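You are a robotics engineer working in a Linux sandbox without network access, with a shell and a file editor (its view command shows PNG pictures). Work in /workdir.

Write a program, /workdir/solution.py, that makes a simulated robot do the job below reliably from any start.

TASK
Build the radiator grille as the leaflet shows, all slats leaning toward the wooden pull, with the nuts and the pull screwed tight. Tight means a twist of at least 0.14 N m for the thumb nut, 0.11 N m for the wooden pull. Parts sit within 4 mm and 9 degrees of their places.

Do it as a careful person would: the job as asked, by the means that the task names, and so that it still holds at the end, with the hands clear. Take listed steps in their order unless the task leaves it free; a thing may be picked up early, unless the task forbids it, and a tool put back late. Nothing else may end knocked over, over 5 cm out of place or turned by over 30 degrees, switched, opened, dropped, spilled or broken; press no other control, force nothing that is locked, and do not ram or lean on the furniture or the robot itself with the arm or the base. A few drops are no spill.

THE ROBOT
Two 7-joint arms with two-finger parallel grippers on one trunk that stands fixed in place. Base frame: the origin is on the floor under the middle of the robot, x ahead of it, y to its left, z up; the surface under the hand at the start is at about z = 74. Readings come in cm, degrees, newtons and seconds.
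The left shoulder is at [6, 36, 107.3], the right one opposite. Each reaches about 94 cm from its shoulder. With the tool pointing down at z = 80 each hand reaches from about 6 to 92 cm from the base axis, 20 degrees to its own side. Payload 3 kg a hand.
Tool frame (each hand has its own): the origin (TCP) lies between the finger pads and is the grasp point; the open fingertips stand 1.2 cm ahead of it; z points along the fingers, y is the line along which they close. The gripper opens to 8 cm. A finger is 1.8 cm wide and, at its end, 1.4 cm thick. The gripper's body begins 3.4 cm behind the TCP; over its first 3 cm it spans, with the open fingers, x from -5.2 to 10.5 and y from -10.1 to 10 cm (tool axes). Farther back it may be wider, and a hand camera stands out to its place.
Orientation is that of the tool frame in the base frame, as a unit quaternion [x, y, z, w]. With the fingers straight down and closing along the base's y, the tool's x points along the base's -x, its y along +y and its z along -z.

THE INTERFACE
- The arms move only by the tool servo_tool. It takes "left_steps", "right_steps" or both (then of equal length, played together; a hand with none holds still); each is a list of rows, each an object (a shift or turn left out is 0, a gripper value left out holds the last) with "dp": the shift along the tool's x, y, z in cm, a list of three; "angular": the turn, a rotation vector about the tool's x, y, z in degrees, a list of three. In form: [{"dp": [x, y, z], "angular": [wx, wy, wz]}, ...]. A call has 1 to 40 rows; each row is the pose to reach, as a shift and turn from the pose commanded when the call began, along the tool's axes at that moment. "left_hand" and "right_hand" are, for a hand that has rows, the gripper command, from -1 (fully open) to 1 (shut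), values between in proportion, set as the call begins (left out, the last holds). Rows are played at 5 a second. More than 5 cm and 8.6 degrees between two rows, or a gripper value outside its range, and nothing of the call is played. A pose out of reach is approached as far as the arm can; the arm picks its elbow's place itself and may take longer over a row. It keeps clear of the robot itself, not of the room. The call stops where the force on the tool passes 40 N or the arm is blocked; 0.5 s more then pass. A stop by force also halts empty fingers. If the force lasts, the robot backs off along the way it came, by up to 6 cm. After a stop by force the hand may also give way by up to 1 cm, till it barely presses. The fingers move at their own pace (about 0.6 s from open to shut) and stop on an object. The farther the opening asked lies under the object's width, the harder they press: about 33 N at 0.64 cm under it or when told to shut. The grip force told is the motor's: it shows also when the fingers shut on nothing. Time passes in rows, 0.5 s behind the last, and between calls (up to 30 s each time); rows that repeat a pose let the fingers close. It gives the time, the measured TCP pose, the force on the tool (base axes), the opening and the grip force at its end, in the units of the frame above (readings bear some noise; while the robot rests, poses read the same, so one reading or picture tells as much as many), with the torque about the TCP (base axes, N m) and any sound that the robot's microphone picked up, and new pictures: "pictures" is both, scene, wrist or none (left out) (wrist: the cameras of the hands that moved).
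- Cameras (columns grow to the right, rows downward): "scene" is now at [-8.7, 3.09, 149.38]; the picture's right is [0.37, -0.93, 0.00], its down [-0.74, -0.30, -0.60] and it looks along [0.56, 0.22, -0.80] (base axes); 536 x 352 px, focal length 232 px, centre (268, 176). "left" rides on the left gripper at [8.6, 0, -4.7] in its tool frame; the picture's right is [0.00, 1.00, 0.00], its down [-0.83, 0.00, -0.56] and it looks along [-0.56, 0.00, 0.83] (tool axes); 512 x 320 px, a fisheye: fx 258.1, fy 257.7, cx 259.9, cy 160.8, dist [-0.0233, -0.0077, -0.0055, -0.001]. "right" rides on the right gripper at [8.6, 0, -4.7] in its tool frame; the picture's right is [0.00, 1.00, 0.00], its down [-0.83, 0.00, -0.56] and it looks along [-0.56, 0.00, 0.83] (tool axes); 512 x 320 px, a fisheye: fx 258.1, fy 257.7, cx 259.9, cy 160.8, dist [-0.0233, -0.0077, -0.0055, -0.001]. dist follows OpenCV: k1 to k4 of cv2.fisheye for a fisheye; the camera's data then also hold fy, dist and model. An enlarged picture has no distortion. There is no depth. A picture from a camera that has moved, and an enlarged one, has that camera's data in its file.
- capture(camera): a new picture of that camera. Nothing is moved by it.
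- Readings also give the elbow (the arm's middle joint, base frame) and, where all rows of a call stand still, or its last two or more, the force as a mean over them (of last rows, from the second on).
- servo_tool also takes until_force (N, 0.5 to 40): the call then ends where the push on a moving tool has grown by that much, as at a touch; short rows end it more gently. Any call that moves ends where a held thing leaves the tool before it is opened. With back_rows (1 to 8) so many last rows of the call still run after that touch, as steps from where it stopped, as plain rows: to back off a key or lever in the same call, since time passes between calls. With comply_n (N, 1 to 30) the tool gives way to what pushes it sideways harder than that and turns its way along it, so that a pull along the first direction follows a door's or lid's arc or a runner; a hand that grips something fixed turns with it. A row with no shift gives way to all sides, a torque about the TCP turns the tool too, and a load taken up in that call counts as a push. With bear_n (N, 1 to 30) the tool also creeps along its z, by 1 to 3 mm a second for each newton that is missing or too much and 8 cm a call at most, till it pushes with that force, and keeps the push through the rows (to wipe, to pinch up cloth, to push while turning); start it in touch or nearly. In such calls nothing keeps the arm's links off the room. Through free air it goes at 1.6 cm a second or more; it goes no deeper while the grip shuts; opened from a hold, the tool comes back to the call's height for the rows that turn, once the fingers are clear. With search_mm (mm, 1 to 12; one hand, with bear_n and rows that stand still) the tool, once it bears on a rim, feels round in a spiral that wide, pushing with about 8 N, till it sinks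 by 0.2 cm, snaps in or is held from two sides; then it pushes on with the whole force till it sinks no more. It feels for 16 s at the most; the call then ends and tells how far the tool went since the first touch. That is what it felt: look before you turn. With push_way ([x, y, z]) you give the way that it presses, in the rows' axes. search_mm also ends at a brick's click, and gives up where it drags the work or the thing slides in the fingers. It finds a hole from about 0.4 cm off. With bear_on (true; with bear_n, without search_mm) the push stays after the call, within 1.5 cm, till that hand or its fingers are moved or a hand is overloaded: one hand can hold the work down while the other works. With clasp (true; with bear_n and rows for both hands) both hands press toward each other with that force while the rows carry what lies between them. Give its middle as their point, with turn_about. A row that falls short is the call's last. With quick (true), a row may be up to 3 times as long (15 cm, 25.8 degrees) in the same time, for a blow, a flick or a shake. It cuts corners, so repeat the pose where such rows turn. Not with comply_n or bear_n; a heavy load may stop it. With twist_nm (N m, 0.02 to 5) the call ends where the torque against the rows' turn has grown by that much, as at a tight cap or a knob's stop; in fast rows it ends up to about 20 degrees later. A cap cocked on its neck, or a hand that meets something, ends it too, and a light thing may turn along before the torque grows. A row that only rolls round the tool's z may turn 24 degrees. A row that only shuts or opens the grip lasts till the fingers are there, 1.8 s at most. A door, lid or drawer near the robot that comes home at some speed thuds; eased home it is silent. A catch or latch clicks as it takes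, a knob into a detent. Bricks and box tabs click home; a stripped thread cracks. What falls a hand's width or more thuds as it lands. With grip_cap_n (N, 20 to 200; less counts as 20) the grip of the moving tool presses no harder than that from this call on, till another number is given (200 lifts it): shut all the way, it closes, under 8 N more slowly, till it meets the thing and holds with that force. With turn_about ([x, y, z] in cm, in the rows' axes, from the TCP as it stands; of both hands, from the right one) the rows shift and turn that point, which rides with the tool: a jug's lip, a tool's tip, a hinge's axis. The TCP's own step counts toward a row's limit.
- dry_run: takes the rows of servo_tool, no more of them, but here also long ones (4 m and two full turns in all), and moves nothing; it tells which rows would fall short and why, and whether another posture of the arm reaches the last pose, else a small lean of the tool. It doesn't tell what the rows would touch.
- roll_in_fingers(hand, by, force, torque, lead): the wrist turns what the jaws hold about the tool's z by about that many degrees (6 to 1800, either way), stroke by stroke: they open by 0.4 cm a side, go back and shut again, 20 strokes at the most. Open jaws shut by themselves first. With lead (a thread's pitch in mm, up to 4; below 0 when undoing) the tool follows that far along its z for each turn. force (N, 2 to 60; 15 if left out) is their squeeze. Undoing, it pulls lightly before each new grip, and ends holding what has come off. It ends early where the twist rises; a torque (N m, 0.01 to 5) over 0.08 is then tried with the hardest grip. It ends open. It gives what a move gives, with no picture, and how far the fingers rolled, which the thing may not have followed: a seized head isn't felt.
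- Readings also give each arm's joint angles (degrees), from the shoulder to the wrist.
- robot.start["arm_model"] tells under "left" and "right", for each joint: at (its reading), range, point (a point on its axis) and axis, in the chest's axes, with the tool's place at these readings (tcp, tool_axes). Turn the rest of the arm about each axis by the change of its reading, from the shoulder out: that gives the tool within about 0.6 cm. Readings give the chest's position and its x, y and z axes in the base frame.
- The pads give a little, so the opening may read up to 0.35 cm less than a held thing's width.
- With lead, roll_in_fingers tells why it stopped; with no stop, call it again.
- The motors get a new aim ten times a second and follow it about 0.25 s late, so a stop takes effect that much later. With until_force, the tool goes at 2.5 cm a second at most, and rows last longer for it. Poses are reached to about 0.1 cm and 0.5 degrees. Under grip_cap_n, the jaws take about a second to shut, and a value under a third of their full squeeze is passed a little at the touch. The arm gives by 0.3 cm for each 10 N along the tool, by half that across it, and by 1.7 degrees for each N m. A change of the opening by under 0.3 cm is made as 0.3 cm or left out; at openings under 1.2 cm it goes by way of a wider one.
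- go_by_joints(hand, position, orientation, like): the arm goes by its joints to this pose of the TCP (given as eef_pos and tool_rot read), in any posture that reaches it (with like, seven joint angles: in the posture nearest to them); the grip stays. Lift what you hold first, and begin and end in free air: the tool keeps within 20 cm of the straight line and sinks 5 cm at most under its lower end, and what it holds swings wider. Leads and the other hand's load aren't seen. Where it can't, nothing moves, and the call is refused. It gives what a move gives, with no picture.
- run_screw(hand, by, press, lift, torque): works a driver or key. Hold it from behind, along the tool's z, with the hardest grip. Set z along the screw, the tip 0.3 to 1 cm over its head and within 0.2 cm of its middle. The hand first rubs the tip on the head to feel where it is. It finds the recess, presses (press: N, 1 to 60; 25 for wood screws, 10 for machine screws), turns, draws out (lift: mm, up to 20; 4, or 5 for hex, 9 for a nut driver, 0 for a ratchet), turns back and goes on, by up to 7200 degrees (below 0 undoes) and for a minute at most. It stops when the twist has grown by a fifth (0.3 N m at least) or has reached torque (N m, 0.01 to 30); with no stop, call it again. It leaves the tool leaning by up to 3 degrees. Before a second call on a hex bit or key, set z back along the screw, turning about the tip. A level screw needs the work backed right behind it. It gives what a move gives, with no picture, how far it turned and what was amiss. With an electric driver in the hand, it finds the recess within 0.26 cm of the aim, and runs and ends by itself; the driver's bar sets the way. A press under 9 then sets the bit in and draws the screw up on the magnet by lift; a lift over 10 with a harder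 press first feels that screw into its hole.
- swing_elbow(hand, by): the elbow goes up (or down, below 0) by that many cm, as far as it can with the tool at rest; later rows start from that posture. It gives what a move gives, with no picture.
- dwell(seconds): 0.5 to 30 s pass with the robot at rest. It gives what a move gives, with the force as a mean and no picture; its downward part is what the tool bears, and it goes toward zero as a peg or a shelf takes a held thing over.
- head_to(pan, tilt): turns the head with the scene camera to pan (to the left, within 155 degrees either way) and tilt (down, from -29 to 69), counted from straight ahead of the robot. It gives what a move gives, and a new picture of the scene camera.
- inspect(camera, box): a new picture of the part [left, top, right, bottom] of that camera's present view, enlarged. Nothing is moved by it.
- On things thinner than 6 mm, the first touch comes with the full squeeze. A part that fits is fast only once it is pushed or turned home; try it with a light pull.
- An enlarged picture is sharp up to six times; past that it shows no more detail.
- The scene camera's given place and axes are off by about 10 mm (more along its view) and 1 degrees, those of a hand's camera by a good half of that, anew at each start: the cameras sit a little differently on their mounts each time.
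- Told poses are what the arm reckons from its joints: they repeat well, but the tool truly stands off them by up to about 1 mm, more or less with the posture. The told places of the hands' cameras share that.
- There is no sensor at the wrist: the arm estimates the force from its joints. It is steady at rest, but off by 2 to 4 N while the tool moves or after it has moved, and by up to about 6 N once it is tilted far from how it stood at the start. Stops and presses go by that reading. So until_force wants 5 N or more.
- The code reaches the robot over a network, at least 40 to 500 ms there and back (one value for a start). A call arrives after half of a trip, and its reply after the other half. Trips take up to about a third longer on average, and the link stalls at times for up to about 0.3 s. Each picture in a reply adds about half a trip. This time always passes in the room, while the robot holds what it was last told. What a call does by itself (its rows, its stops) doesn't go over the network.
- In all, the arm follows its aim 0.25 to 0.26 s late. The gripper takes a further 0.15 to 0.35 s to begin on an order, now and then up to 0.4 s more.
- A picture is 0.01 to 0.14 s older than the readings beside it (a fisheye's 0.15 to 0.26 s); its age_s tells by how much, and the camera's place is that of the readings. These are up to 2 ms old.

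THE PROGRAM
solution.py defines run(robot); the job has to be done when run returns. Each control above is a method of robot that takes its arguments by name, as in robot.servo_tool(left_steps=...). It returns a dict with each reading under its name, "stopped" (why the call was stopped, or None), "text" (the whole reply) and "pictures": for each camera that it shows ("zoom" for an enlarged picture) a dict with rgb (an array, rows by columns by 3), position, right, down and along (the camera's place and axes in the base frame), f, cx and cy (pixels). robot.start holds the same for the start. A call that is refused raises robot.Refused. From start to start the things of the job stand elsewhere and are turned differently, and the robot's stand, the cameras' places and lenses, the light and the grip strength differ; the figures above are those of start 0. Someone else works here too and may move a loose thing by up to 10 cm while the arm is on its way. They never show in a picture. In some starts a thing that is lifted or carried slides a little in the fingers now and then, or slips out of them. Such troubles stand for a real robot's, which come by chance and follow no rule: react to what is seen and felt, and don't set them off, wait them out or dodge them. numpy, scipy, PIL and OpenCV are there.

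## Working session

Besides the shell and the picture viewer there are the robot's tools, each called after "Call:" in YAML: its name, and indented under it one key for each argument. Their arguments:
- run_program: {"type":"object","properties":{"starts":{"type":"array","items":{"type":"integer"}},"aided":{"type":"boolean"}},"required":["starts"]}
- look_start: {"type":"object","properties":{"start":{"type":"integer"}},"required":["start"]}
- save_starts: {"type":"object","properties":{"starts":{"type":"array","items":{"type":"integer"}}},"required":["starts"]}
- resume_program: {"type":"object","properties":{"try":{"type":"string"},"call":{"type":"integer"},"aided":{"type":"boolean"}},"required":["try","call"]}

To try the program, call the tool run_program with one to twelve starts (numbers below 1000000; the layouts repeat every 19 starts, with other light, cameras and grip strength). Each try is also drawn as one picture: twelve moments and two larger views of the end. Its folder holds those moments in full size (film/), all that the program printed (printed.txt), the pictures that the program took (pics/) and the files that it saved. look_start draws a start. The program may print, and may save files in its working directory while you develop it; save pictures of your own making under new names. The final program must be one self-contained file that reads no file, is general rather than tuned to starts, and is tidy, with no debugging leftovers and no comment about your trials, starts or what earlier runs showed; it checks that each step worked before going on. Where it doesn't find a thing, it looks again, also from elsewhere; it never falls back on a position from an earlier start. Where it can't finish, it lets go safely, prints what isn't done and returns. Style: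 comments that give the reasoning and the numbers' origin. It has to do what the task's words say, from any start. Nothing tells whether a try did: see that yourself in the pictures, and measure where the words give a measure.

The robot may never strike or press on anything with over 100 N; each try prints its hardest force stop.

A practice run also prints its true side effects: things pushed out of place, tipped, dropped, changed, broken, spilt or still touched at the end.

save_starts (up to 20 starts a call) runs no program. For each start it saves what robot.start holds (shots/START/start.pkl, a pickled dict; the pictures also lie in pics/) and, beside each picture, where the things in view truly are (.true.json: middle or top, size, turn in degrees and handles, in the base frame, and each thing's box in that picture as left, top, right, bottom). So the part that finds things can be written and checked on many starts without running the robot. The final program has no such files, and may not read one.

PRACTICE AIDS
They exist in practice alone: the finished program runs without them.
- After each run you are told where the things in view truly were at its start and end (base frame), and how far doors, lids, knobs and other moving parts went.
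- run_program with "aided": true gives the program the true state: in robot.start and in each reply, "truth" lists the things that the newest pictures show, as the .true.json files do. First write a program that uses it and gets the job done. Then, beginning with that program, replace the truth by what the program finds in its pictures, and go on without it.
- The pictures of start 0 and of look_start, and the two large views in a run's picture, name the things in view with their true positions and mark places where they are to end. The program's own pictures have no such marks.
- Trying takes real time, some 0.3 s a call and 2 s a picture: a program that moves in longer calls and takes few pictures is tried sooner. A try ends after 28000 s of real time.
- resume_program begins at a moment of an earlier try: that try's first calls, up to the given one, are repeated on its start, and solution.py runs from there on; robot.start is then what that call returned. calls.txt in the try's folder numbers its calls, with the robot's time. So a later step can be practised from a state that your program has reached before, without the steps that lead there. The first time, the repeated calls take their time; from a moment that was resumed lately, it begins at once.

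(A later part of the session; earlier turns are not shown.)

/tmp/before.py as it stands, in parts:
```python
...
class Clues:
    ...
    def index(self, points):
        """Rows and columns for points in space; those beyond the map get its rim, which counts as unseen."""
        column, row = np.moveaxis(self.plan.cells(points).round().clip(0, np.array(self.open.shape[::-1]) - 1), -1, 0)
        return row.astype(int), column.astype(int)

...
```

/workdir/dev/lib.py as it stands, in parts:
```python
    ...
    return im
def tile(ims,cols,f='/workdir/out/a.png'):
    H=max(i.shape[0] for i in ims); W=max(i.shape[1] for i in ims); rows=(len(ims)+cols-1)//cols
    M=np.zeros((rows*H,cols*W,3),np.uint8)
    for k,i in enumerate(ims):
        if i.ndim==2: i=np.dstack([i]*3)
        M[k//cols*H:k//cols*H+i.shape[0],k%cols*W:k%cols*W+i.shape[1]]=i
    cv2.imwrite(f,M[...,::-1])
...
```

View /workdir/runs/035_start100/film.png

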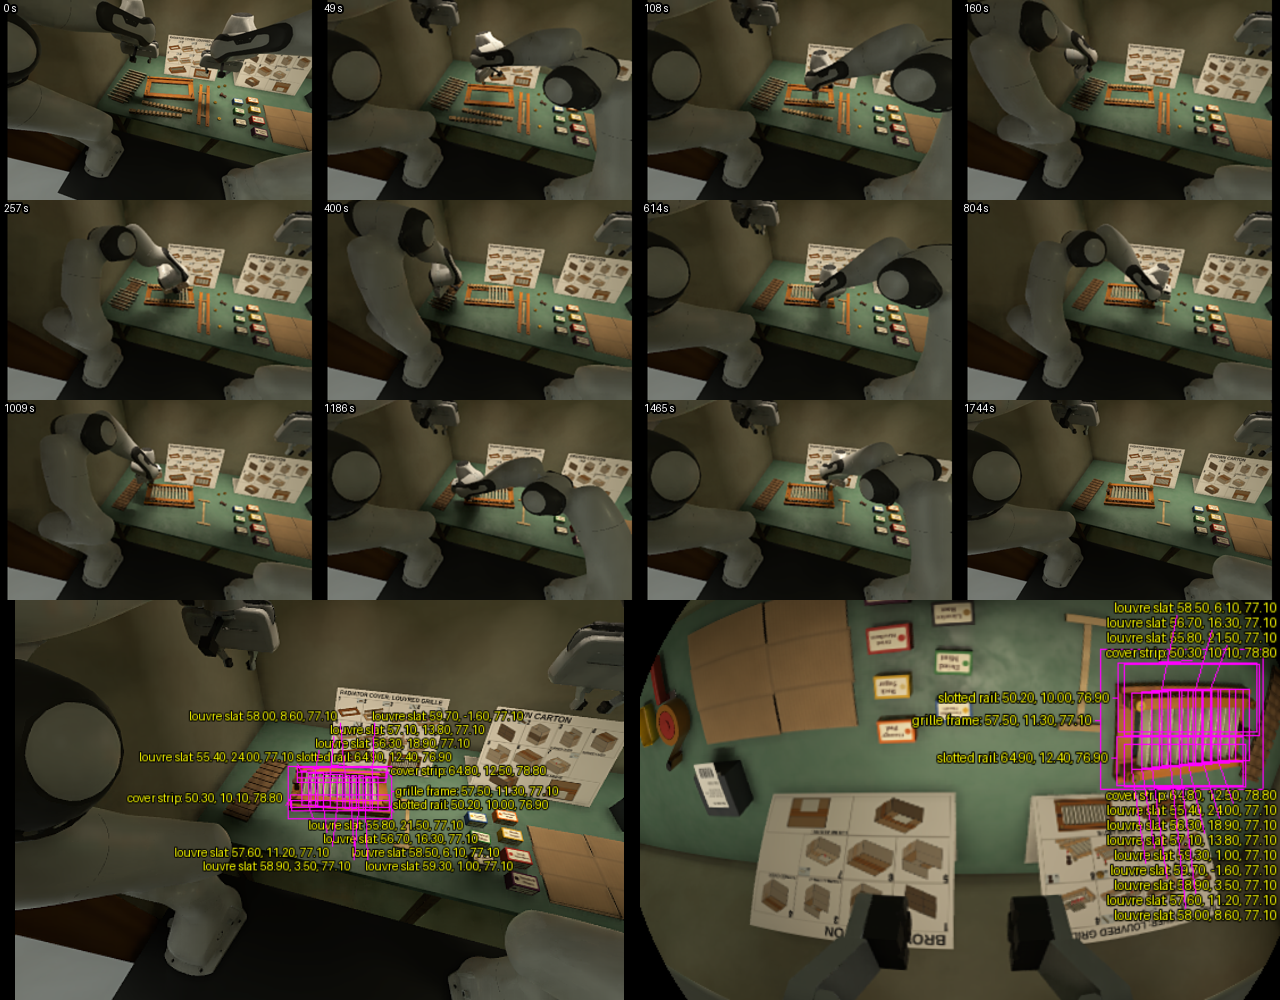

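```bash
cd /workdir; cat > /tmp/meas.py <<'E'
import numpy as np
# frame (x,y,yaw); rails; strips; slats  -- the true end poses as run_program reported them
D={
100:((57.5,11.3,99),[(50.2,10.0,99),(64.9,12.4,99)],[(50.3,10.1,-81),(64.8,12.5,-81)],[(55.4,24.0),(55.8,21.5),(56.3,18.9),(56.7,16.3),(57.1,13.8),(58.5,6.1),(59.3,1.0),(59.7,-1.6),(58.9,3.5),(57.6,11.2),(58.0,8.6)]),
101:((62.8,14.5,-92),[(55.4,14.6,-92),(70.2,14.2,-92)],[(70.2,14.3,-92),(55.3,14.8,-92)],[(62.6,9.2),(62.7,11.8),(62.8,14.4),(62.9,17.0),(63.0,19.6),(62.4,1.4),(62.4,4.0),(62.6,6.6),(62.9,22.2),(63.1,24.8),(63.3,27.4)]),
102:((48.2,22.1,-94),[(55.6,21.6,-94),(40.8,22.6,-94)],[(40.9,22.6,-94),(55.6,21.6,86)],[(47.4,9.2),(47.6,11.8),(48.0,16.9),(47.8,14.3),(48.8,29.9),(49.1,32.5),(48.5,24.7),(48.1,19.5),(48.3,22.1),(48.6,27.3),(49.3,35.1)]),
103:((53.8,10.1,-88),[(61.2,10.4,-88),(46.4,9.9,-88)],[(46.5,9.9,92),(61.2,10.4,92)],[(54.3,-2.8),(54.2,-0.2),(54.1,2.4),(54.0,5.0),(53.9,7.6),(53.9,10.2),(53.7,15.4),(53.8,12.8),(53.5,23.2),(53.6,18.0),(53.5,20.6)]),
104:((53.0,22.5,-89),[(45.7,22.5,-90),(60.5,22.7,-90)],[(60.5,22.6,91),(45.6,22.4,91)],[(53.2,9.6),(53.1,17.4),(53.2,22.6),(53.0,25.2),(53.0,30.4),(53.2,12.2),(53.2,14.8),(53.2,20.0),(53.1,27.8),(52.9,35.6),(53.0,33.0)]),
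105:((56.2,11.1,-81),[(63.4,12.3,-81),(48.9,10.0,-81)],[(48.9,9.9,99),(63.5,12.3,99)],[(58.3,-1.7),(57.8,0.9),(57.5,3.5),(54.9,18.9),(56.1,11.2),(55.7,13.7),(55.3,16.3),(54.4,21.4),(54.1,24.0),(57.0,6.0),(56.6,8.6)]),
106:((54.5,10.6,-84),[(47.2,9.7,-84),(61.9,11.4,-84)],[(61.9,11.4,96),(47.1,9.7,-84)],[(56.0,-2.3),(55.6,0.3),(55.3,2.8),(54.0,15.8),(54.5,10.6),(54.2,13.2),(53.5,20.9),(53.1,23.5),(55.2,5.4),(54.8,8.0),(53.7,18.4)]),
107:((50.1,17.9,-90),[(42.7,18.1,-90),(57.5,18.0,-90)],[(57.5,17.9,90),(42.7,18.0,90)],[(50.0,7.6),(50.0,5.0),(50.0,10.2),(50.2,12.8),(50.1,23.2),(50.2,25.8),(50.2,28.4),(50.1,31.0),(50.0,15.4),(50.1,18.0),(50.1,20.6)]),
108:((62.8,18.1,91),[(70.3,18.1,91),(55.5,17.9,91)],[(55.4,17.9,91),(70.2,18.1,-89)],[(62.7,25.8),(62.8,23.2),(62.8,20.6),(62.9,18.0),(63.1,5.0),(63.0,10.2),(63.1,7.6),(62.5,31.0),(62.6,28.4),(62.9,15.4),(62.9,12.8)]),
109:((63.5,19.2,-93),[(56.0,19.6,-93),(71.0,18.9,-93)],[(56.1,19.6,-93),(70.8,18.8,-93)],[(62.8,6.3),(63.1,8.9),(63.1,11.5),(63.6,21.8),(63.7,24.4),(64.0,29.6),(63.9,27.0),(63.3,14.1),(63.4,16.7),(63.5,19.2),(64.2,32.2)]),
110:((57.3,24.2,-88),[(49.9,24.1,-88),(64.8,24.5,-88)],[(49.9,24.0,-88),(64.7,24.4,92)],[(57.5,16.5),(57.4,19.1),(57.3,26.9),(57.1,29.5),(57.3,24.3),(57.4,21.7),(57.1,32.1),(57.1,37.3),(57.1,34.7),(57.7,11.3),(57.6,13.9)]),
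111:((58.1,16.0,-97),[(50.9,16.9,-97),(65.6,15.1,-97)],[(50.9,16.8,83),(65.5,15.0,83)],[(56.6,3.1),(56.8,5.7),(58.0,13.4),(58.2,16.0),(58.5,18.6),(57.2,8.3),(57.6,10.9),(58.9,21.2),(59.8,28.9),(59.3,23.8),(59.6,26.3)]),
}
for s,(f,r,st,sl) in D.items():
    a=np.radians(f[2]); R=np.array([[np.cos(a),-np.sin(a)],[np.sin(a),np.cos(a)]])
    loc=lambda P:(np.array([p[:2] for p in P])-f[:2])@R
    def off(P,want,ax):
        L=loc(P); L=L[L[:,ax].argsort()]; return 10*np.linalg.norm(L-want,axis=1).max()
    bars=np.array([(0,-7.4),(0,7.4)]); slots=np.c_[(np.arange(11)-5)*2.6-0.035,np.zeros(11)]
    print(s,"worst mm: rails %.1f strips %.1f slats %.1f"%(off(r,bars,1),off(st,bars,1),off(sl,slots,0)),"rail turn vs frame",[p[2]-f[2] for p in r])
E
python3 /tmp/meas.py; for d in runs/035_start1*; do echo "$d $(grep -c roll_in_fingers $d/calls.txt) rolls; last pics: $(ls $d/pics/*.png | tail -2 | xargs -n1 basename | tr '\n' ' ')"; done; cat dev/tile.py | head -30
```

```text
100 worst mm: rails 1.4 strips 1.2 slats 1.8 rail turn vs frame [0, 0]
101 worst mm: rails 1.6 strips 1.1 slats 2.2 rail turn vs frame [0, 0]
102 worst mm: rails 0.2 strips 0.8 slats 1.9 rail turn vs frame [0, 0]
103 worst mm: rails 0.6 strips 1.1 slats 1.7 rail turn vs frame [0, 0]
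104 worst mm: rails 1.6 strips 1.1 slats 2.1 rail turn vs frame [-1, -1]
105 worst mm: rails 1.2 strips 0.4 slats 1.7 rail turn vs frame [0, 0]
106 worst mm: rails 1.4 strips 1.3 slats 1.7 rail turn vs frame [0, 0]
107 worst mm: rails 2.0 strips 1.0 slats 1.2 rail turn vs frame [0, 0]
108 worst mm: rails 1.6 strips 1.3 slats 1.4 rail turn vs frame [0, 0]
109 worst mm: rails 1.4 strips 0.9 slats 1.5 rail turn vs frame [0, 0]
110 worst mm: rails 1.6 strips 0.6 slats 2.7 rail turn vs frame [0, 0]
111 worst mm: rails 1.6 strips 1.8 slats 2.5 rail turn vs frame [0, 0]
runs/035_start100 19 rolls; last pics: 949_left.png 956_zoom.png 
runs/035_start101 17 rolls; last pics: 972_zoom.png 975_right.png 
runs/035_start102 18 rolls; last pics: 945_zoom.png 948_right.png 
runs/035_start103 31 rolls; last pics: 979_zoom.png 998_zoom.png 
runs/035_start104 17 rolls; last pics: 958_zoom.png 961_right.png 
runs/035_start105 18 rolls; last pics: 929_zoom.png 932_left.png 
runs/035_start106 20 rolls; last pics: 935_zoom.png 939_left.png 
runs/035_start107 17 rolls; last pics: 978_zoom.png 981_right.png 
runs/035_start108 19 rolls; last pics: 943_left.png 955_zoom.png 
runs/035_start109 23 rolls; last pics: 965_zoom.png 968_left.png 
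runs/035_start110 17 rolls; last pics: 993_zoom.png 998_zoom.png 
runs/035_start111 19 rolls; last pics: 927_zoom.png 930_left.png 
import sys, cv2, numpy as np
# tile.py out cols scale files...
out=sys.argv[1]; cols=int(sys.argv[2]); sc=float(sys.argv[3]); fs=sys.argv[4:]
ims=[]
for f in fs:
    rot=f.endswith('@'); f=f.rstrip('@')
    im=cv2.imread(f)
    if rot: im=im[::-1,::-1].copy()
    im=cv2.resize(im,None,fx=sc,fy=sc,interpolation=cv2.INTER_CUBIC if sc>1 else cv2.INTER_AREA)
    cv2.putText(im,f.split('/')[-1][:-4],(3,14),0,0.45,(0,255,255),1)
    ims.append(im)
H=max(i.shape[0] for i in ims); W=max(i.shape[1] for i in ims)
rows=(len(ims)+cols-1)//cols
M=np.zeros((rows*H,cols*W,3),np.uint8)
for k,i in enumerate(ims):
    M[k//cols*H:k//cols*H+i.shape[0],k%cols*W:k%cols*W+i.shape[1]]=i
cv2.imwrite(out,M)
```

```bash
cd /workdir; A=(); B=(); for d in runs/035_start1*; do z=$(ls $d/pics | grep zoom.png | sort -n | tail -1); A+=("$d/pics/$z"); w=$(ls $d/pics | grep -E "(left|right).png" | sort -n | tail -1); B+=("$d/pics/$w"); done; python3 - "${A[@]}" <<'E'
import sys, cv2, numpy as np
ims=[]
for f in sys.argv[1:]:
    im=cv2.imread(f); s=min(480/im.shape[1],360/im.shape[0]); im=cv2.resize(im,None,fx=s,fy=s,interpolation=cv2.INTER_AREA)
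    c=np.zeros((360,480,3),np.uint8); c[:im.shape[0],:im.shape[1]]=im
    cv2.putText(c,f.split('/')[1][4:],(4,18),0,0.6,(0,255,255),2); ims.append(c)
cv2.imwrite('out/a.png',np.vstack([np.hstack(ims[k:k+4]) for k in (0,4,8)]))
E
python3 dev/tile.py out/b.png 3 1.1 "${B[@]}"
```

```text
(no output)
```

View /workdir/out/a.png

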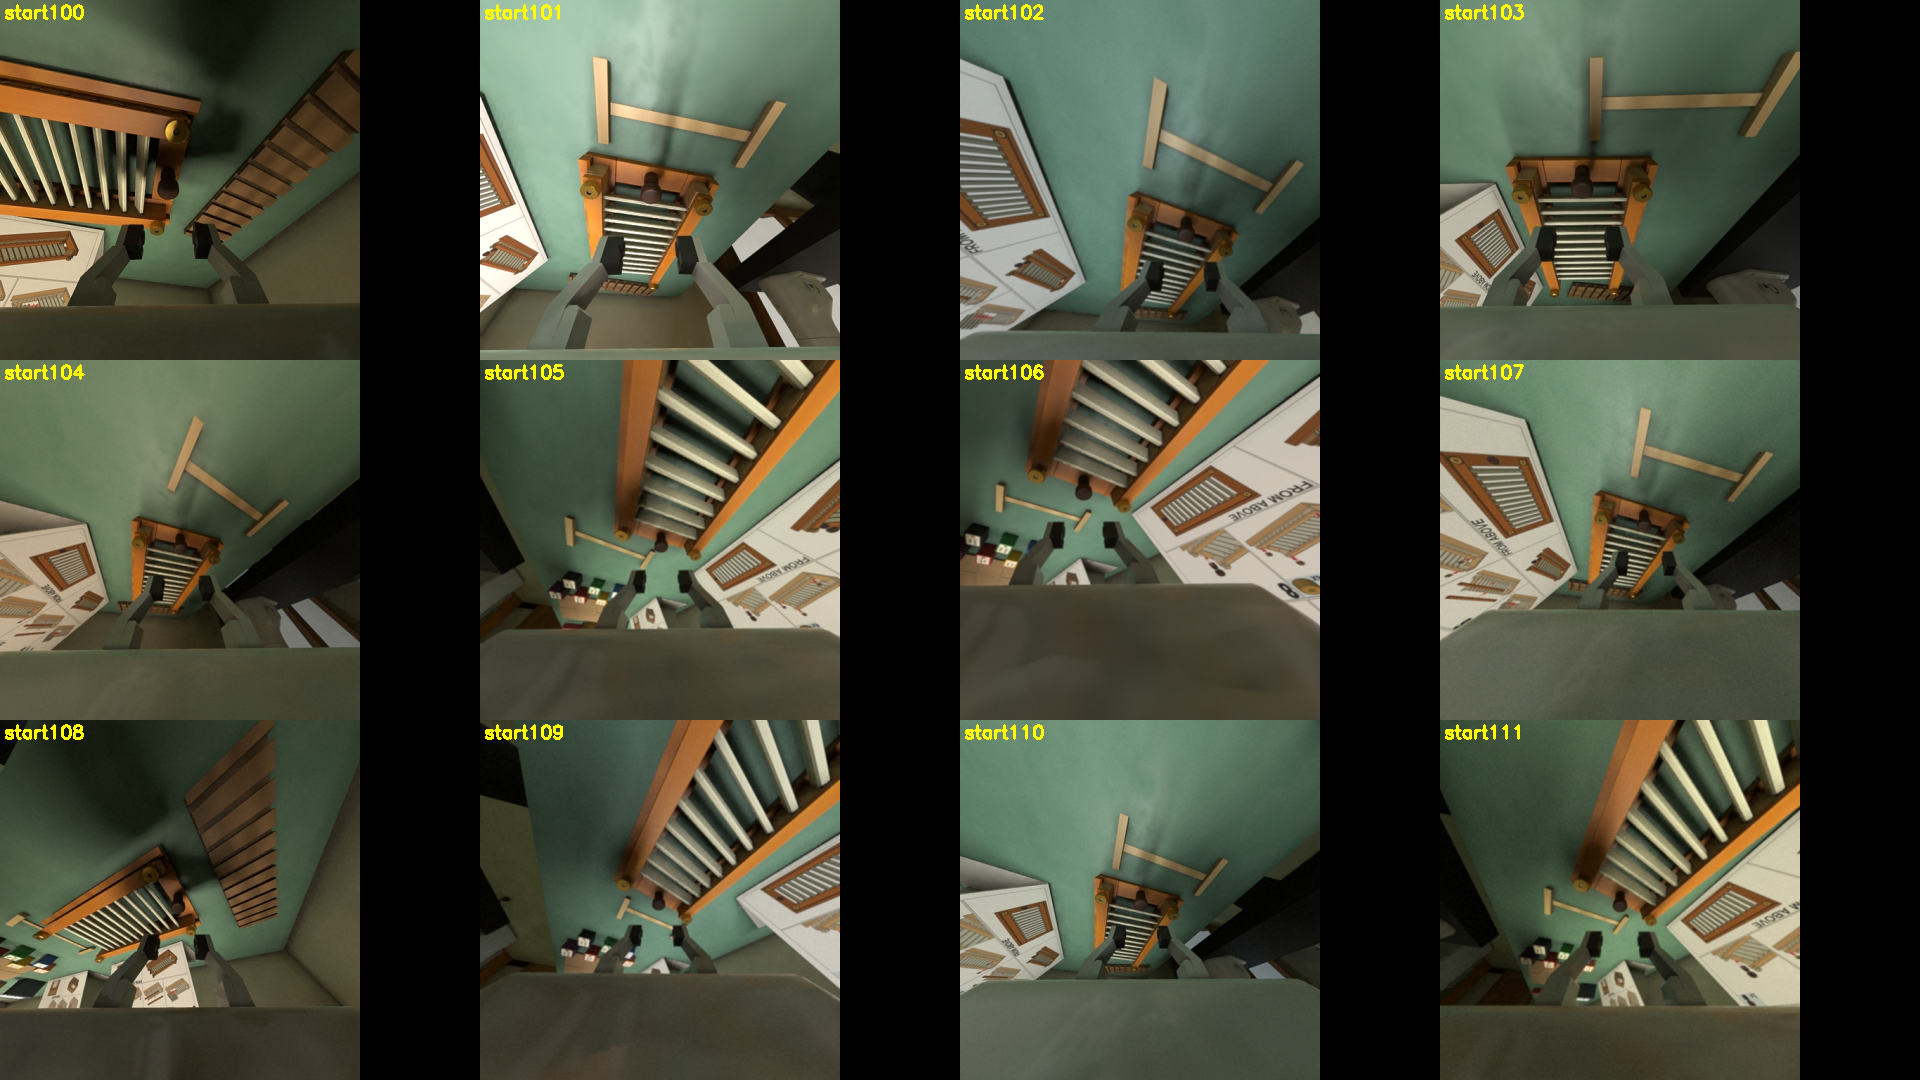

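View /workdir/out/b.png

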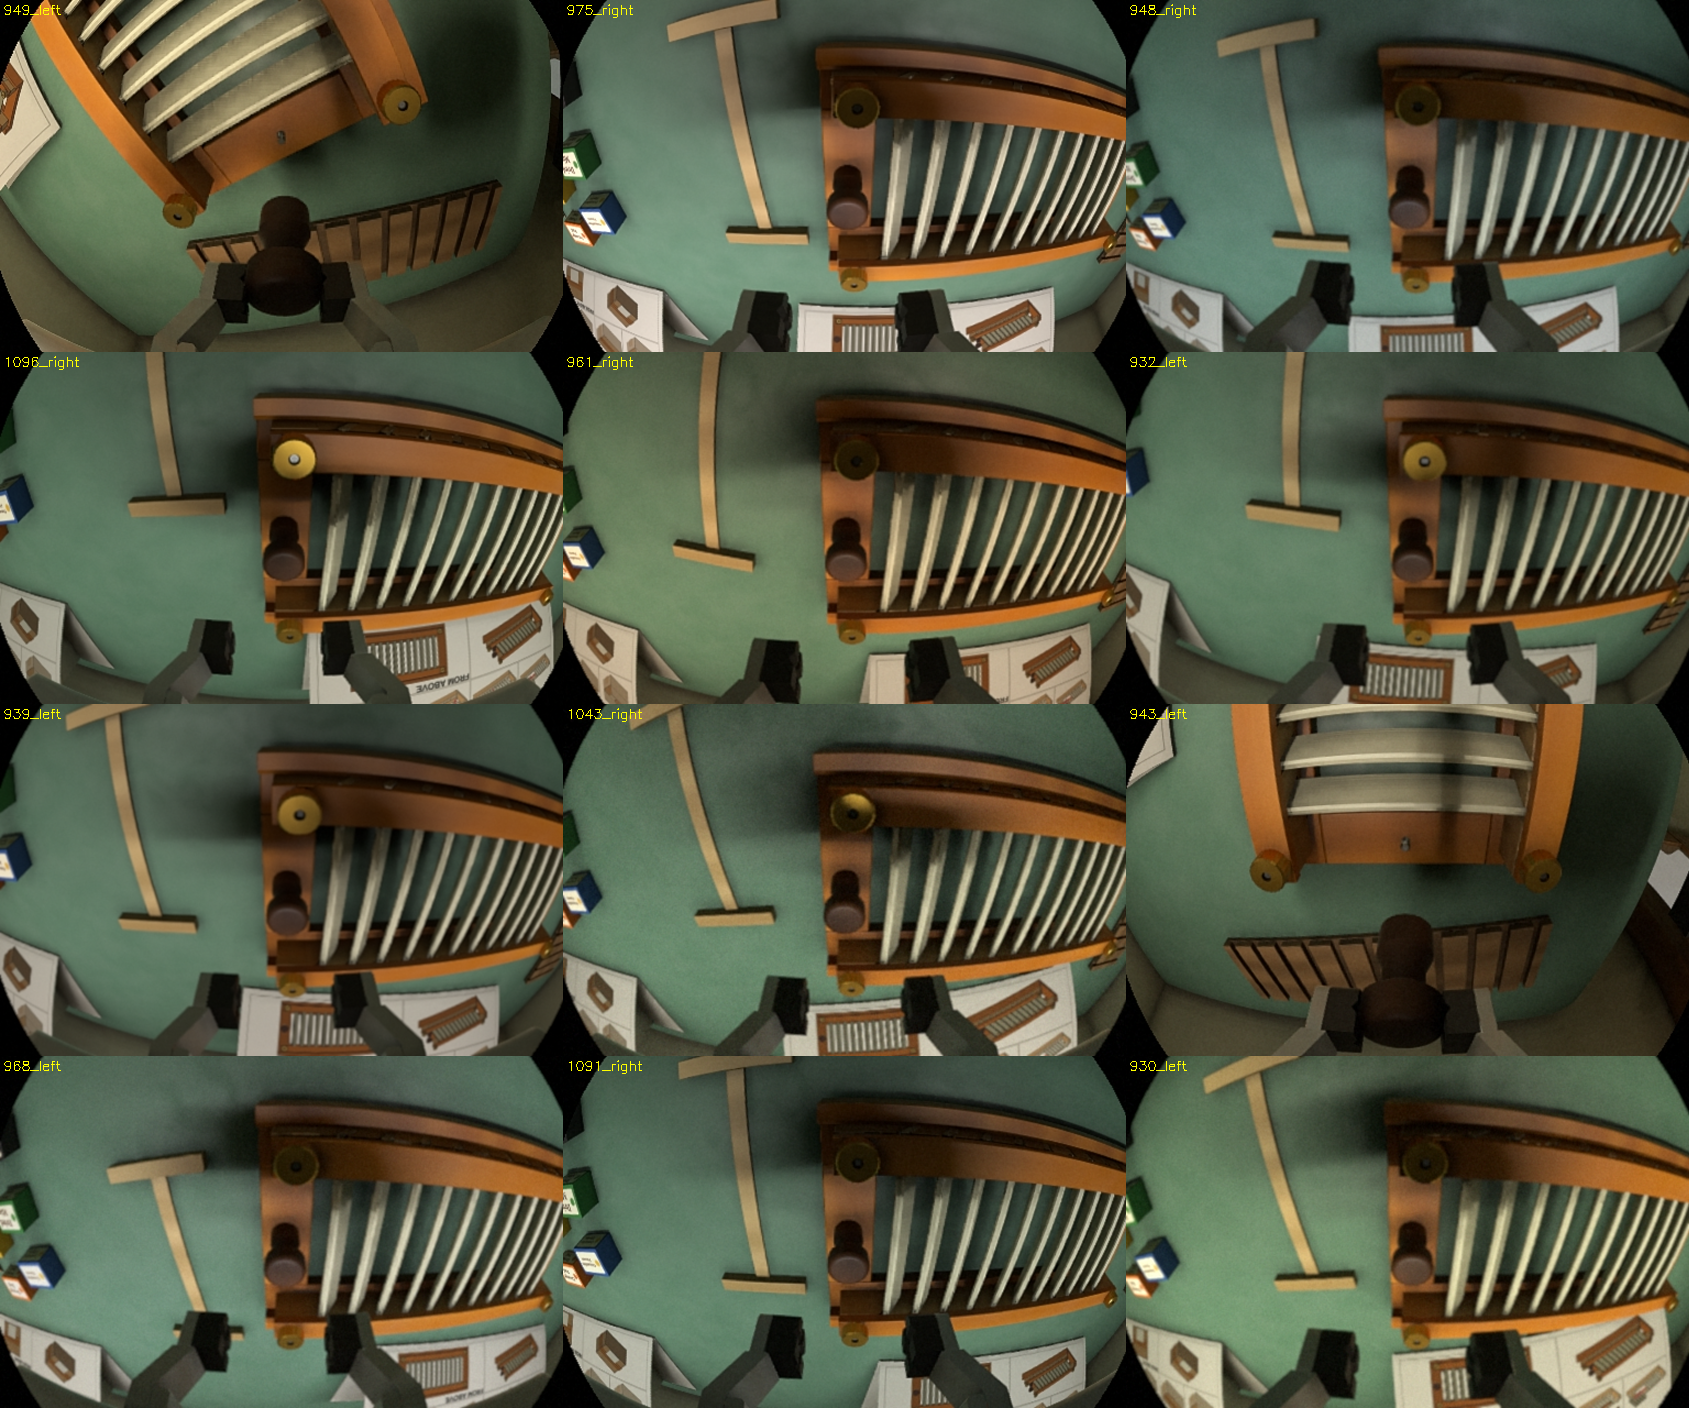

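```bash
cd /workdir; python3 - <<'E'
import glob, os, cv2, numpy as np
rows=[]
for d in sorted(glob.glob('runs/035_start1*')):
    calls=[l.split() for l in open(d+'/calls.txt') if l[0].isdigit()]
    pics=sorted((f for f in os.listdir(d+'/pics') if f.endswith('.png') and int(f.split('_')[0])>0), key=lambda f:int(f.split('_')[0]))
    shots=[k for k,c in enumerate(calls) if c[3] in('inspect','capture','head_to')]
    assert len(shots)==len(pics),(d,len(shots),len(pics))
    picks=[]; rolls=0
    for k,c in enumerate(calls):
        if c[3]=='roll_in_fingers': rolls+=1
        elif rolls and k in shots: picks.append((pics[shots.index(k)],rolls,c[1])); rolls=0
    print(d[5:],picks)
    tiles=[]
    for f,n,t in picks:
        im=cv2.imread(f'{d}/pics/{f}'); h,w=im.shape[:2]; r=int(min(h,w)*0.16)
        im=cv2.resize(im[h//2-r:h//2+r,w//2-r:w//2+r],(160,160),interpolation=cv2.INTER_CUBIC)
        im=(255*(im/255)**0.7).astype(np.uint8)
        cv2.putText(im,f'{d[-3:]} r{n}',(2,13),0,0.45,(0,255,255),1); tiles.append(im)
    rows.append(np.hstack((tiles+[np.zeros((160,160,3),np.uint8)]*6)[:6]))
cv2.imwrite('out/a.png',np.hstack([np.vstack(rows[:6]),np.vstack(rows[6:])]))
E
```

```text
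035_start100 [('579_zoom.png', 5, '902.0'), ('661_zoom.png', 3, '1066.2'), ('777_zoom.png', 3, '1280.6'), ('920_zoom.png', 3, '1535.4'), ('1018_zoom.png', 5, '1740.1')]
035_start101 [('606_zoom.png', 4, '1034.5'), ('691_zoom.png', 3, '1220.0'), ('772_zoom.png', 3, '1391.1'), ('878_zoom.png', 3, '1621.4'), ('972_zoom.png', 4, '1828.5')]
035_start102 [('586_zoom.png', 4, '942.6'), ('677_zoom.png', 4, '1134.7'), ('763_zoom.png', 3, '1309.0'), ('846_zoom.png', 3, '1479.2'), ('945_zoom.png', 4, '1697.0')]
035_start103 [('630_zoom.png', 3, '1095.8'), ('720_zoom.png', 4, '1326.3'), ('860_zoom.png', 11, '1697.7'), ('956_zoom.png', 6, '1936.3'), ('998_zoom.png', 3, '2042.0'), ('1093_zoom.png', 4, '2247.1')]
035_start104 [('571_zoom.png', 3, '892.5'), ('689_zoom.png', 3, '1115.0'), ('777_zoom.png', 4, '1308.9'), ('860_zoom.png', 3, '1479.4'), ('958_zoom.png', 4, '1688.6')]
035_start105 [('563_zoom.png', 3, '1015.5'), ('655_zoom.png', 4, '1256.5'), ('736_zoom.png', 3, '1448.2'), ('824_zoom.png', 4, '1667.3'), ('929_zoom.png', 4, '1916.1')]
035_start106 [('569_zoom.png', 5, '908.9'), ('656_zoom.png', 3, '1080.6'), ('742_zoom.png', 3, '1252.7'), ('832_zoom.png', 5, '1463.8'), ('935_zoom.png', 4, '1676.8')]
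035_start107 [('621_zoom.png', 4, '928.9'), ('707_zoom.png', 3, '1096.5'), ('826_zoom.png', 3, '1322.5'), ('908_zoom.png', 3, '1491.2'), ('1039_zoom.png', 4, '1752.9')]
035_start108 [('619_zoom.png', 3, '929.1'), ('704_zoom.png', 3, '1099.4'), ('799_zoom.png', 5, '1283.8'), ('886_zoom.png', 4, '1463.4'), ('1013_zoom.png', 4, '1731.4')]
035_start109 [('568_zoom.png', 6, '901.1'), ('661_zoom.png', 5, '1129.8'), ('746_zoom.png', 3, '1298.2'), ('864_zoom.png', 5, '1547.4'), ('965_zoom.png', 4, '1749.1')]
035_start110 [('622_zoom.png', 3, '1129.5'), ('712_zoom.png', 4, '1343.1'), ('795_zoom.png', 3, '1536.1'), ('964_zoom.png', 3, '1906.9'), ('1088_zoom.png', 4, '2208.7')]
035_start111 [('568_zoom.png', 4, '881.1'), ('653_zoom.png', 3, '1044.3'), ('738_zoom.png', 4, '1225.0'), ('825_zoom.png', 4, '1403.9'), ('927_zoom.png', 4, '1608.0')]
```

View /workdir/out/a.png

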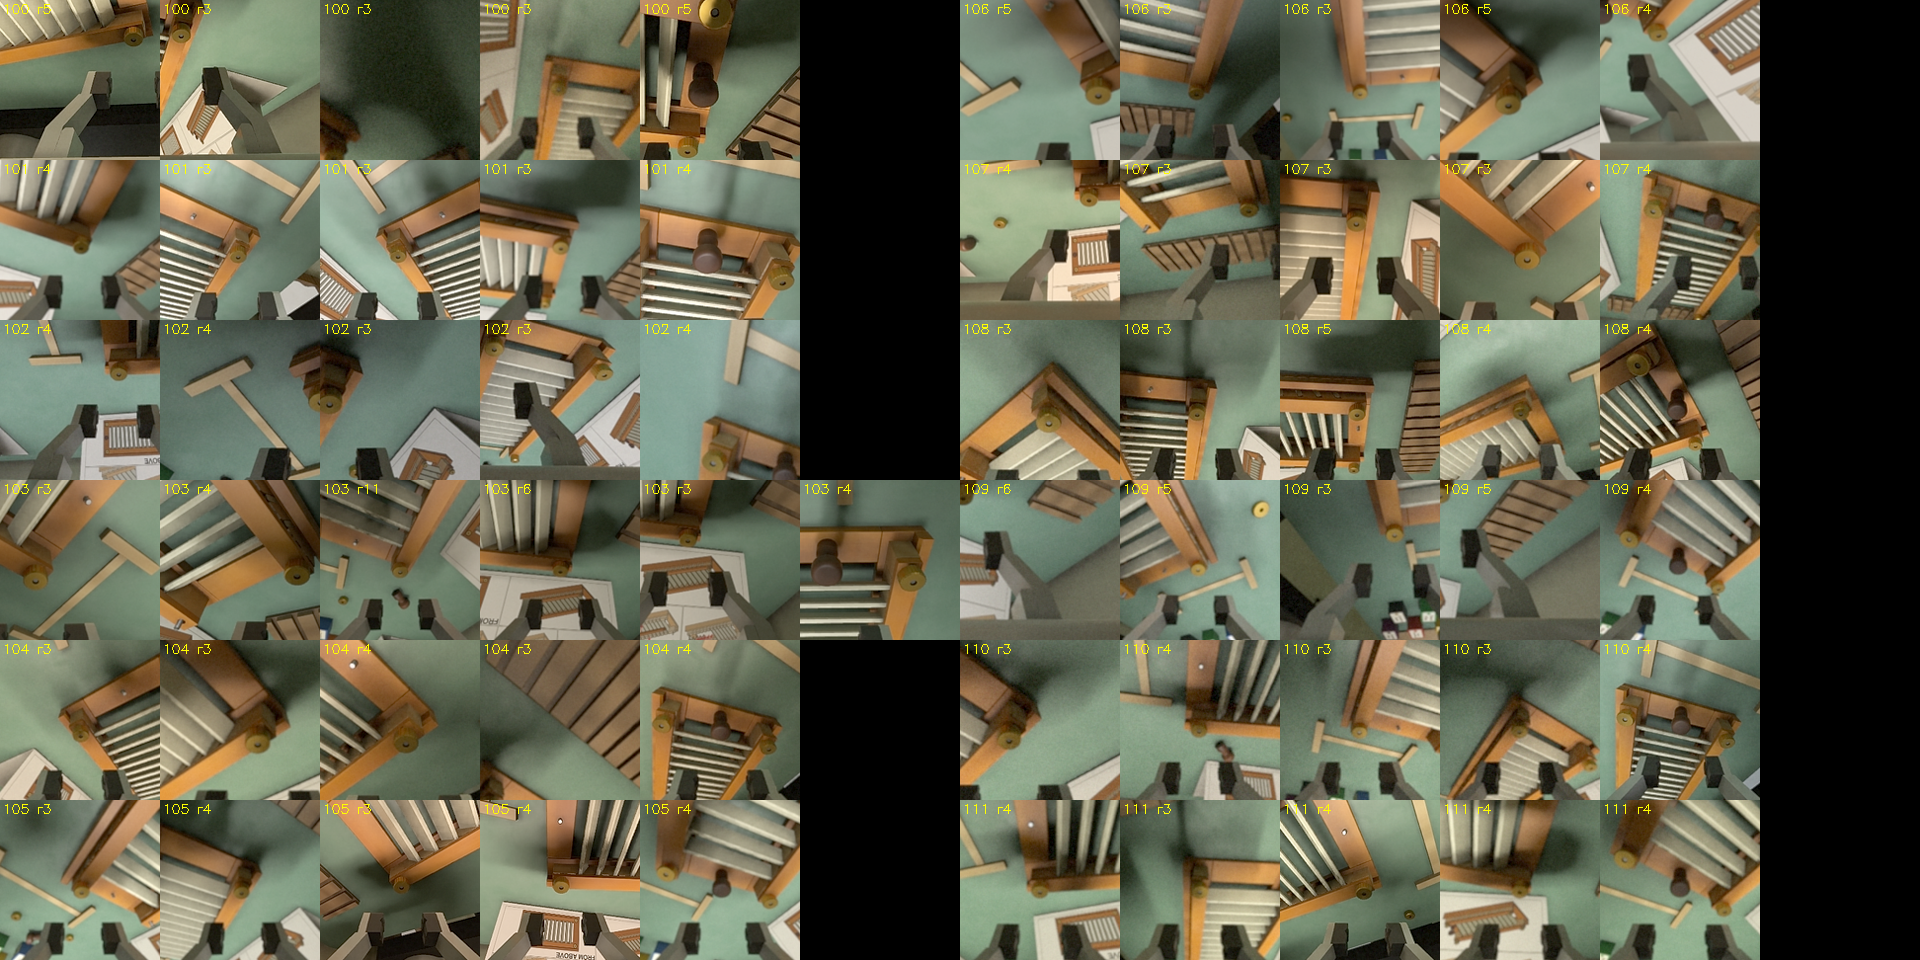

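```bash
cd /workdir; d=runs/035_start103; awk '$2>1480 && $2<2060' $d/calls.txt | awk '{printf "%s:%s:%s ", $1,$2,substr($4,1,4)} END{print ""}' | fold -w 220; ls $d/pics | grep png | sort -n | awk -F_ '$1>=780 && $1<=1010' | tr '\n' ' '
```

```text
739:1481.3:serv 740:1483.8:serv 741:1485.5:serv 742:1487.9:serv 743:1489.4:serv 744:1491.8:serv 745:1493.5:serv 746:1496.0:serv 747:1497.4:serv 748:1499.8:serv 749:1501.7:serv 750:1504.2:serv 751:1505.6:serv 752:1508.0:s
erv 753:1509.7:serv 754:1512.1:serv 755:1513.5:serv 756:1516.0:serv 757:1517.4:serv 758:1519.9:serv 759:1521.2:serv 760:1530.1:roll 761:1532.5:serv 762:1533.8:serv 763:1542.8:roll 764:1545.3:serv 765:1546.5:serv 766:1565
.5:roll 767:1567.7:serv 768:1569.0:serv 769:1579.2:roll 770:1581.7:serv 771:1583.0:serv 772:1593.7:roll 773:1596.2:serv 774:1597.4:serv 775:1608.1:roll 776:1610.5:serv 777:1611.7:serv 778:1623.1:roll 779:1625.5:serv 780:
1626.8:serv 781:1636.5:roll 782:1638.9:serv 783:1640.1:serv 784:1650.8:roll 785:1653.3:serv 786:1654.5:serv 787:1665.3:roll 788:1667.7:serv 789:1668.9:serv 790:1691.8:roll 791:1693.3:serv 792:1694.6:serv 793:1696.0:serv 
794:1697.3:dwel 795:1697.7:insp 796:1700.5:go_b 797:1701.9:dwel 798:1702.3:capt 799:1709.5:go_b 800:1710.6:serv 801:1711.9:dwel 802:1712.2:insp 803:1714.6:serv 804:1715.9:dwel 805:1716.3:capt 806:1719.5:serv 807:1721.0:s
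erv 808:1723.3:serv 809:1726.5:go_b 810:1727.8:dwel 811:1728.2:capt 812:1729.9:serv 813:1733.7:serv 814:1735.2:serv 815:1736.4:serv 816:1737.8:serv 817:1739.3:dwel 818:1739.7:insp 819:1743.1:go_b 820:1744.4:dwel 821:1744
.7:capt 822:1748.2:go_b 823:1749.3:serv 824:1750.8:serv 825:1754.0:serv 826:1755.8:serv 827:1757.3:serv 828:1759.7:serv 829:1760.9:serv 830:1763.4:serv 831:1764.8:serv 832:1767.3:serv 833:1769.1:serv 834:1771.6:serv 835:
1773.0:serv 836:1775.5:serv 837:1776.9:serv 838:1779.4:serv 839:1780.8:serv 840:1783.3:serv 841:1784.6:serv 842:1787.1:serv 843:1788.5:serv 844:1791.0:serv 845:1792.7:serv 846:1795.1:serv 847:1796.5:serv 848:1799.1:serv 
849:1800.9:serv 850:1803.3:serv 851:1804.7:serv 852:1807.1:serv 853:1808.4:serv 854:1810.9:serv 855:1812.3:serv 856:1814.7:serv 857:1816.2:serv 858:1818.6:serv 859:1820.0:serv 860:1822.5:serv 861:1824.4:serv 862:1826.9:s
erv 863:1828.3:serv 864:1830.8:serv 865:1832.2:serv 866:1834.7:serv 867:1836.0:serv 868:1845.0:roll 869:1847.5:serv 870:1848.8:serv 871:1857.7:roll 872:1860.2:serv 873:1861.4:serv 874:1879.6:roll 875:1881.6:serv 876:1882
.9:serv 877:1892.5:roll 878:1894.8:serv 879:1896.1:serv 880:1914.0:roll 881:1916.5:serv 882:1917.7:serv 883:1930.3:roll 884:1931.9:serv 885:1933.1:serv 886:1934.6:serv 887:1935.9:dwel 888:1936.3:insp 889:1937.8:go_b 890:
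1939.2:dwel 891:1939.5:capt 892:1941.5:serv 893:1942.7:serv 894:1944.8:go_b 895:1946.1:dwel 896:1946.4:insp 897:1946.9:insp 898:1947.5:insp 899:1948.0:insp 900:1952.8:go_b 901:1954.1:dwel 902:1954.5:insp 903:1957.0:go_b 
904:1958.4:dwel 905:1958.7:insp 906:1962.4:go_b 907:1963.8:dwel 908:1964.1:insp 909:1966.5:go_b 910:1967.8:dwel 911:1968.1:insp 912:1979.6:go_b 913:1980.8:serv 914:1982.3:serv 915:1985.5:serv 916:1987.2:serv 917:1988.5:s
erv 918:1998.4:roll 919:2000.8:serv 920:2002.0:serv 921:2020.1:roll 922:2022.5:serv 923:2023.8:serv 924:2036.2:roll 925:2037.7:serv 926:2038.9:serv 927:2040.3:serv 928:2041.7:dwel 929:2042.0:insp 930:2043.6:go_b 931:2045
.0:dwel 932:2045.3:capt 933:2049.6:go_b 934:2050.8:serv 935:2052.1:dwel 936:2052.4:insp 937:2054.6:serv 938:2055.9:dwel 939:2056.3:capt 940:2059.5:serv 
860_zoom.png 863_left.png 867_zoom.png 871_left.png 877_left.png 884_zoom.png 887_left.png 956_zoom.png 959_left.png 964_zoom.png 965_zoom.png 966_zoom.png 967_zoom.png 970_zoom.png 973_zoom.png 976_zoom.png 979_zoom.png 998_zoom.png 1001_left.png 1005_zoom.png 1008_left.png 
```

```bash
cd /workdir/runs; grep -h -B1 -A9 "  turns" 034_start84/log.txt | cut -c1-330 | head -40
```

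```text
  confirm 1 0.94 [-0.06 -0.05 -0.07] 0.11 off 0.04
  turns 5.8 stroke 170.0 984.4
   [roll_in_fingers 1072s] fingers rolled: 170.0 | strokes: 2
   [roll_in_fingers 1085s] fingers rolled: 170.0 | strokes: 2
   [roll_in_fingers 1114s] fingers rolled: 170.0 | strokes: 5
   [roll_in_fingers 1130s] fingers rolled: 2.0 | strokes: 2 | stopped: the twist at the wrist rose to the torque asked for
  confirm 1 0.99 [-0.08 -0.05 -0.02] 0.36 off 0.04
choose left nut [ 53.24 -26.15  74.  ] -33 place [47.06 -6.64 79.2 ] 92 cost 1.27
  sight nut 0.96 [ 53.19 -26.06  74.  ] 152.0 moved [0.09 5.32]
  sight nut 0.9 [ 53.19 -26.03  74.  ] 152.0 moved [0.03 0.  ]
  load 0.97 0.89 frame moved [-0.06  0.17] -0.01 slid [-0.19  0.08  0.12] [-0.   -1.46 -0.  ]
--
  confirm 2 0.81 [-0.01  0.04 -0.06] 4.06 off 0.04
  turns 5.8 stroke 170.0 1198.5
   [roll_in_fingers 1286s] fingers rolled: 170.0 | strokes: 2
   [roll_in_fingers 1299s] fingers rolled: 170.0 | strokes: 2
   [roll_in_fingers 1321s] fingers rolled: 170.0 | strokes: 3
   [roll_in_fingers 1342s] fingers rolled: 170.0 | strokes: 3
   [roll_in_fingers 1355s] fingers rolled: 170.0 | strokes: 2
   [roll_in_fingers 1368s] fingers rolled: 170.0 | strokes: 2
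   [roll_in_fingers 1385s] fingers rolled: 18.0 | strokes: 2 | stopped: the twist at the wrist rose to the torque asked for
  confirm 1 0.77 [ 0.07  0.04 -0.09] 0.36 off 0.04
  confirm 2 0.86 [ 0.04  0.09 -0.14] 3.14 off 0.07
--
  confirm 1 0.88 [ 0.01  0.02 -0.04] 0.27 off 0.01
  turns 5.8 stroke 170.0 1436.1
   [roll_in_fingers 1523s] fingers rolled: 170.0 | strokes: 2
   [roll_in_fingers 1535s] fingers rolled: 170.0 | strokes: 2
   [roll_in_fingers 1564s] fingers rolled: 135.0 | strokes: 4 | stopped: the twist at the wrist rose to the torque asked for
  confirm 1 0.78 [ 0.05 -0.01 -0.11] 0.17 off 0.02
  confirm 2 0.82 [ 0.09  0.08 -0.25] 2.08 off 0.07
choose left nut [ 38.95 -27.42  74.  ] 121 place [60.57 26.5  79.2 ] 92 cost 1.71
  sight nut 0.97 [ 38.8 -27.2  74. ] -58.1 moved [0.27 1.29]
  sight nut 0.93 [ 38.81 -27.19  74.  ] -58.1 moved [0.01 0.  ]
  load 0.97 0.87 frame moved [0.04 0.04] -0.06 slid [-0.06  0.06  0.05] [-0.01  0.06 -0.  ]
--
  confirm 1 0.88 [ 0.1   0.   -0.08] 0.43 off 0.05
  turns 5.8 stroke 170.0 1611.6
   [roll_in_fingers 1699s] fingers rolled: 170.0 | strokes: 2
   [roll_in_fingers 1712s] fingers rolled: 170.0 | strokes: 2
```

```bash
cd /workdir; p=runs/035_start103/pics; python3 - <<'E'
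import cv2, numpy as np
p='runs/035_start103/pics/'
T=[]
for f in '860_zoom 863_left 887_left 956_zoom 959_left 970_zoom 973_zoom 998_zoom 1001_left'.split():
    im=cv2.imread(p+f+'.png'); s=min(640/im.shape[1],480/im.shape[0]); im=cv2.resize(im,None,fx=s,fy=s,interpolation=cv2.INTER_CUBIC)
    c=np.zeros((480,640,3),np.uint8); c[:im.shape[0],:im.shape[1]]=(255*(im/255)**0.75).astype(np.uint8)
    cv2.putText(c,f,(4,18),0,0.6,(0,255,255),2); T.append(c)
cv2.imwrite('out/a.png',np.vstack([np.hstack(T[k:k+3]) for k in (0,3,6)]))
E
```

```text
(no output)
```

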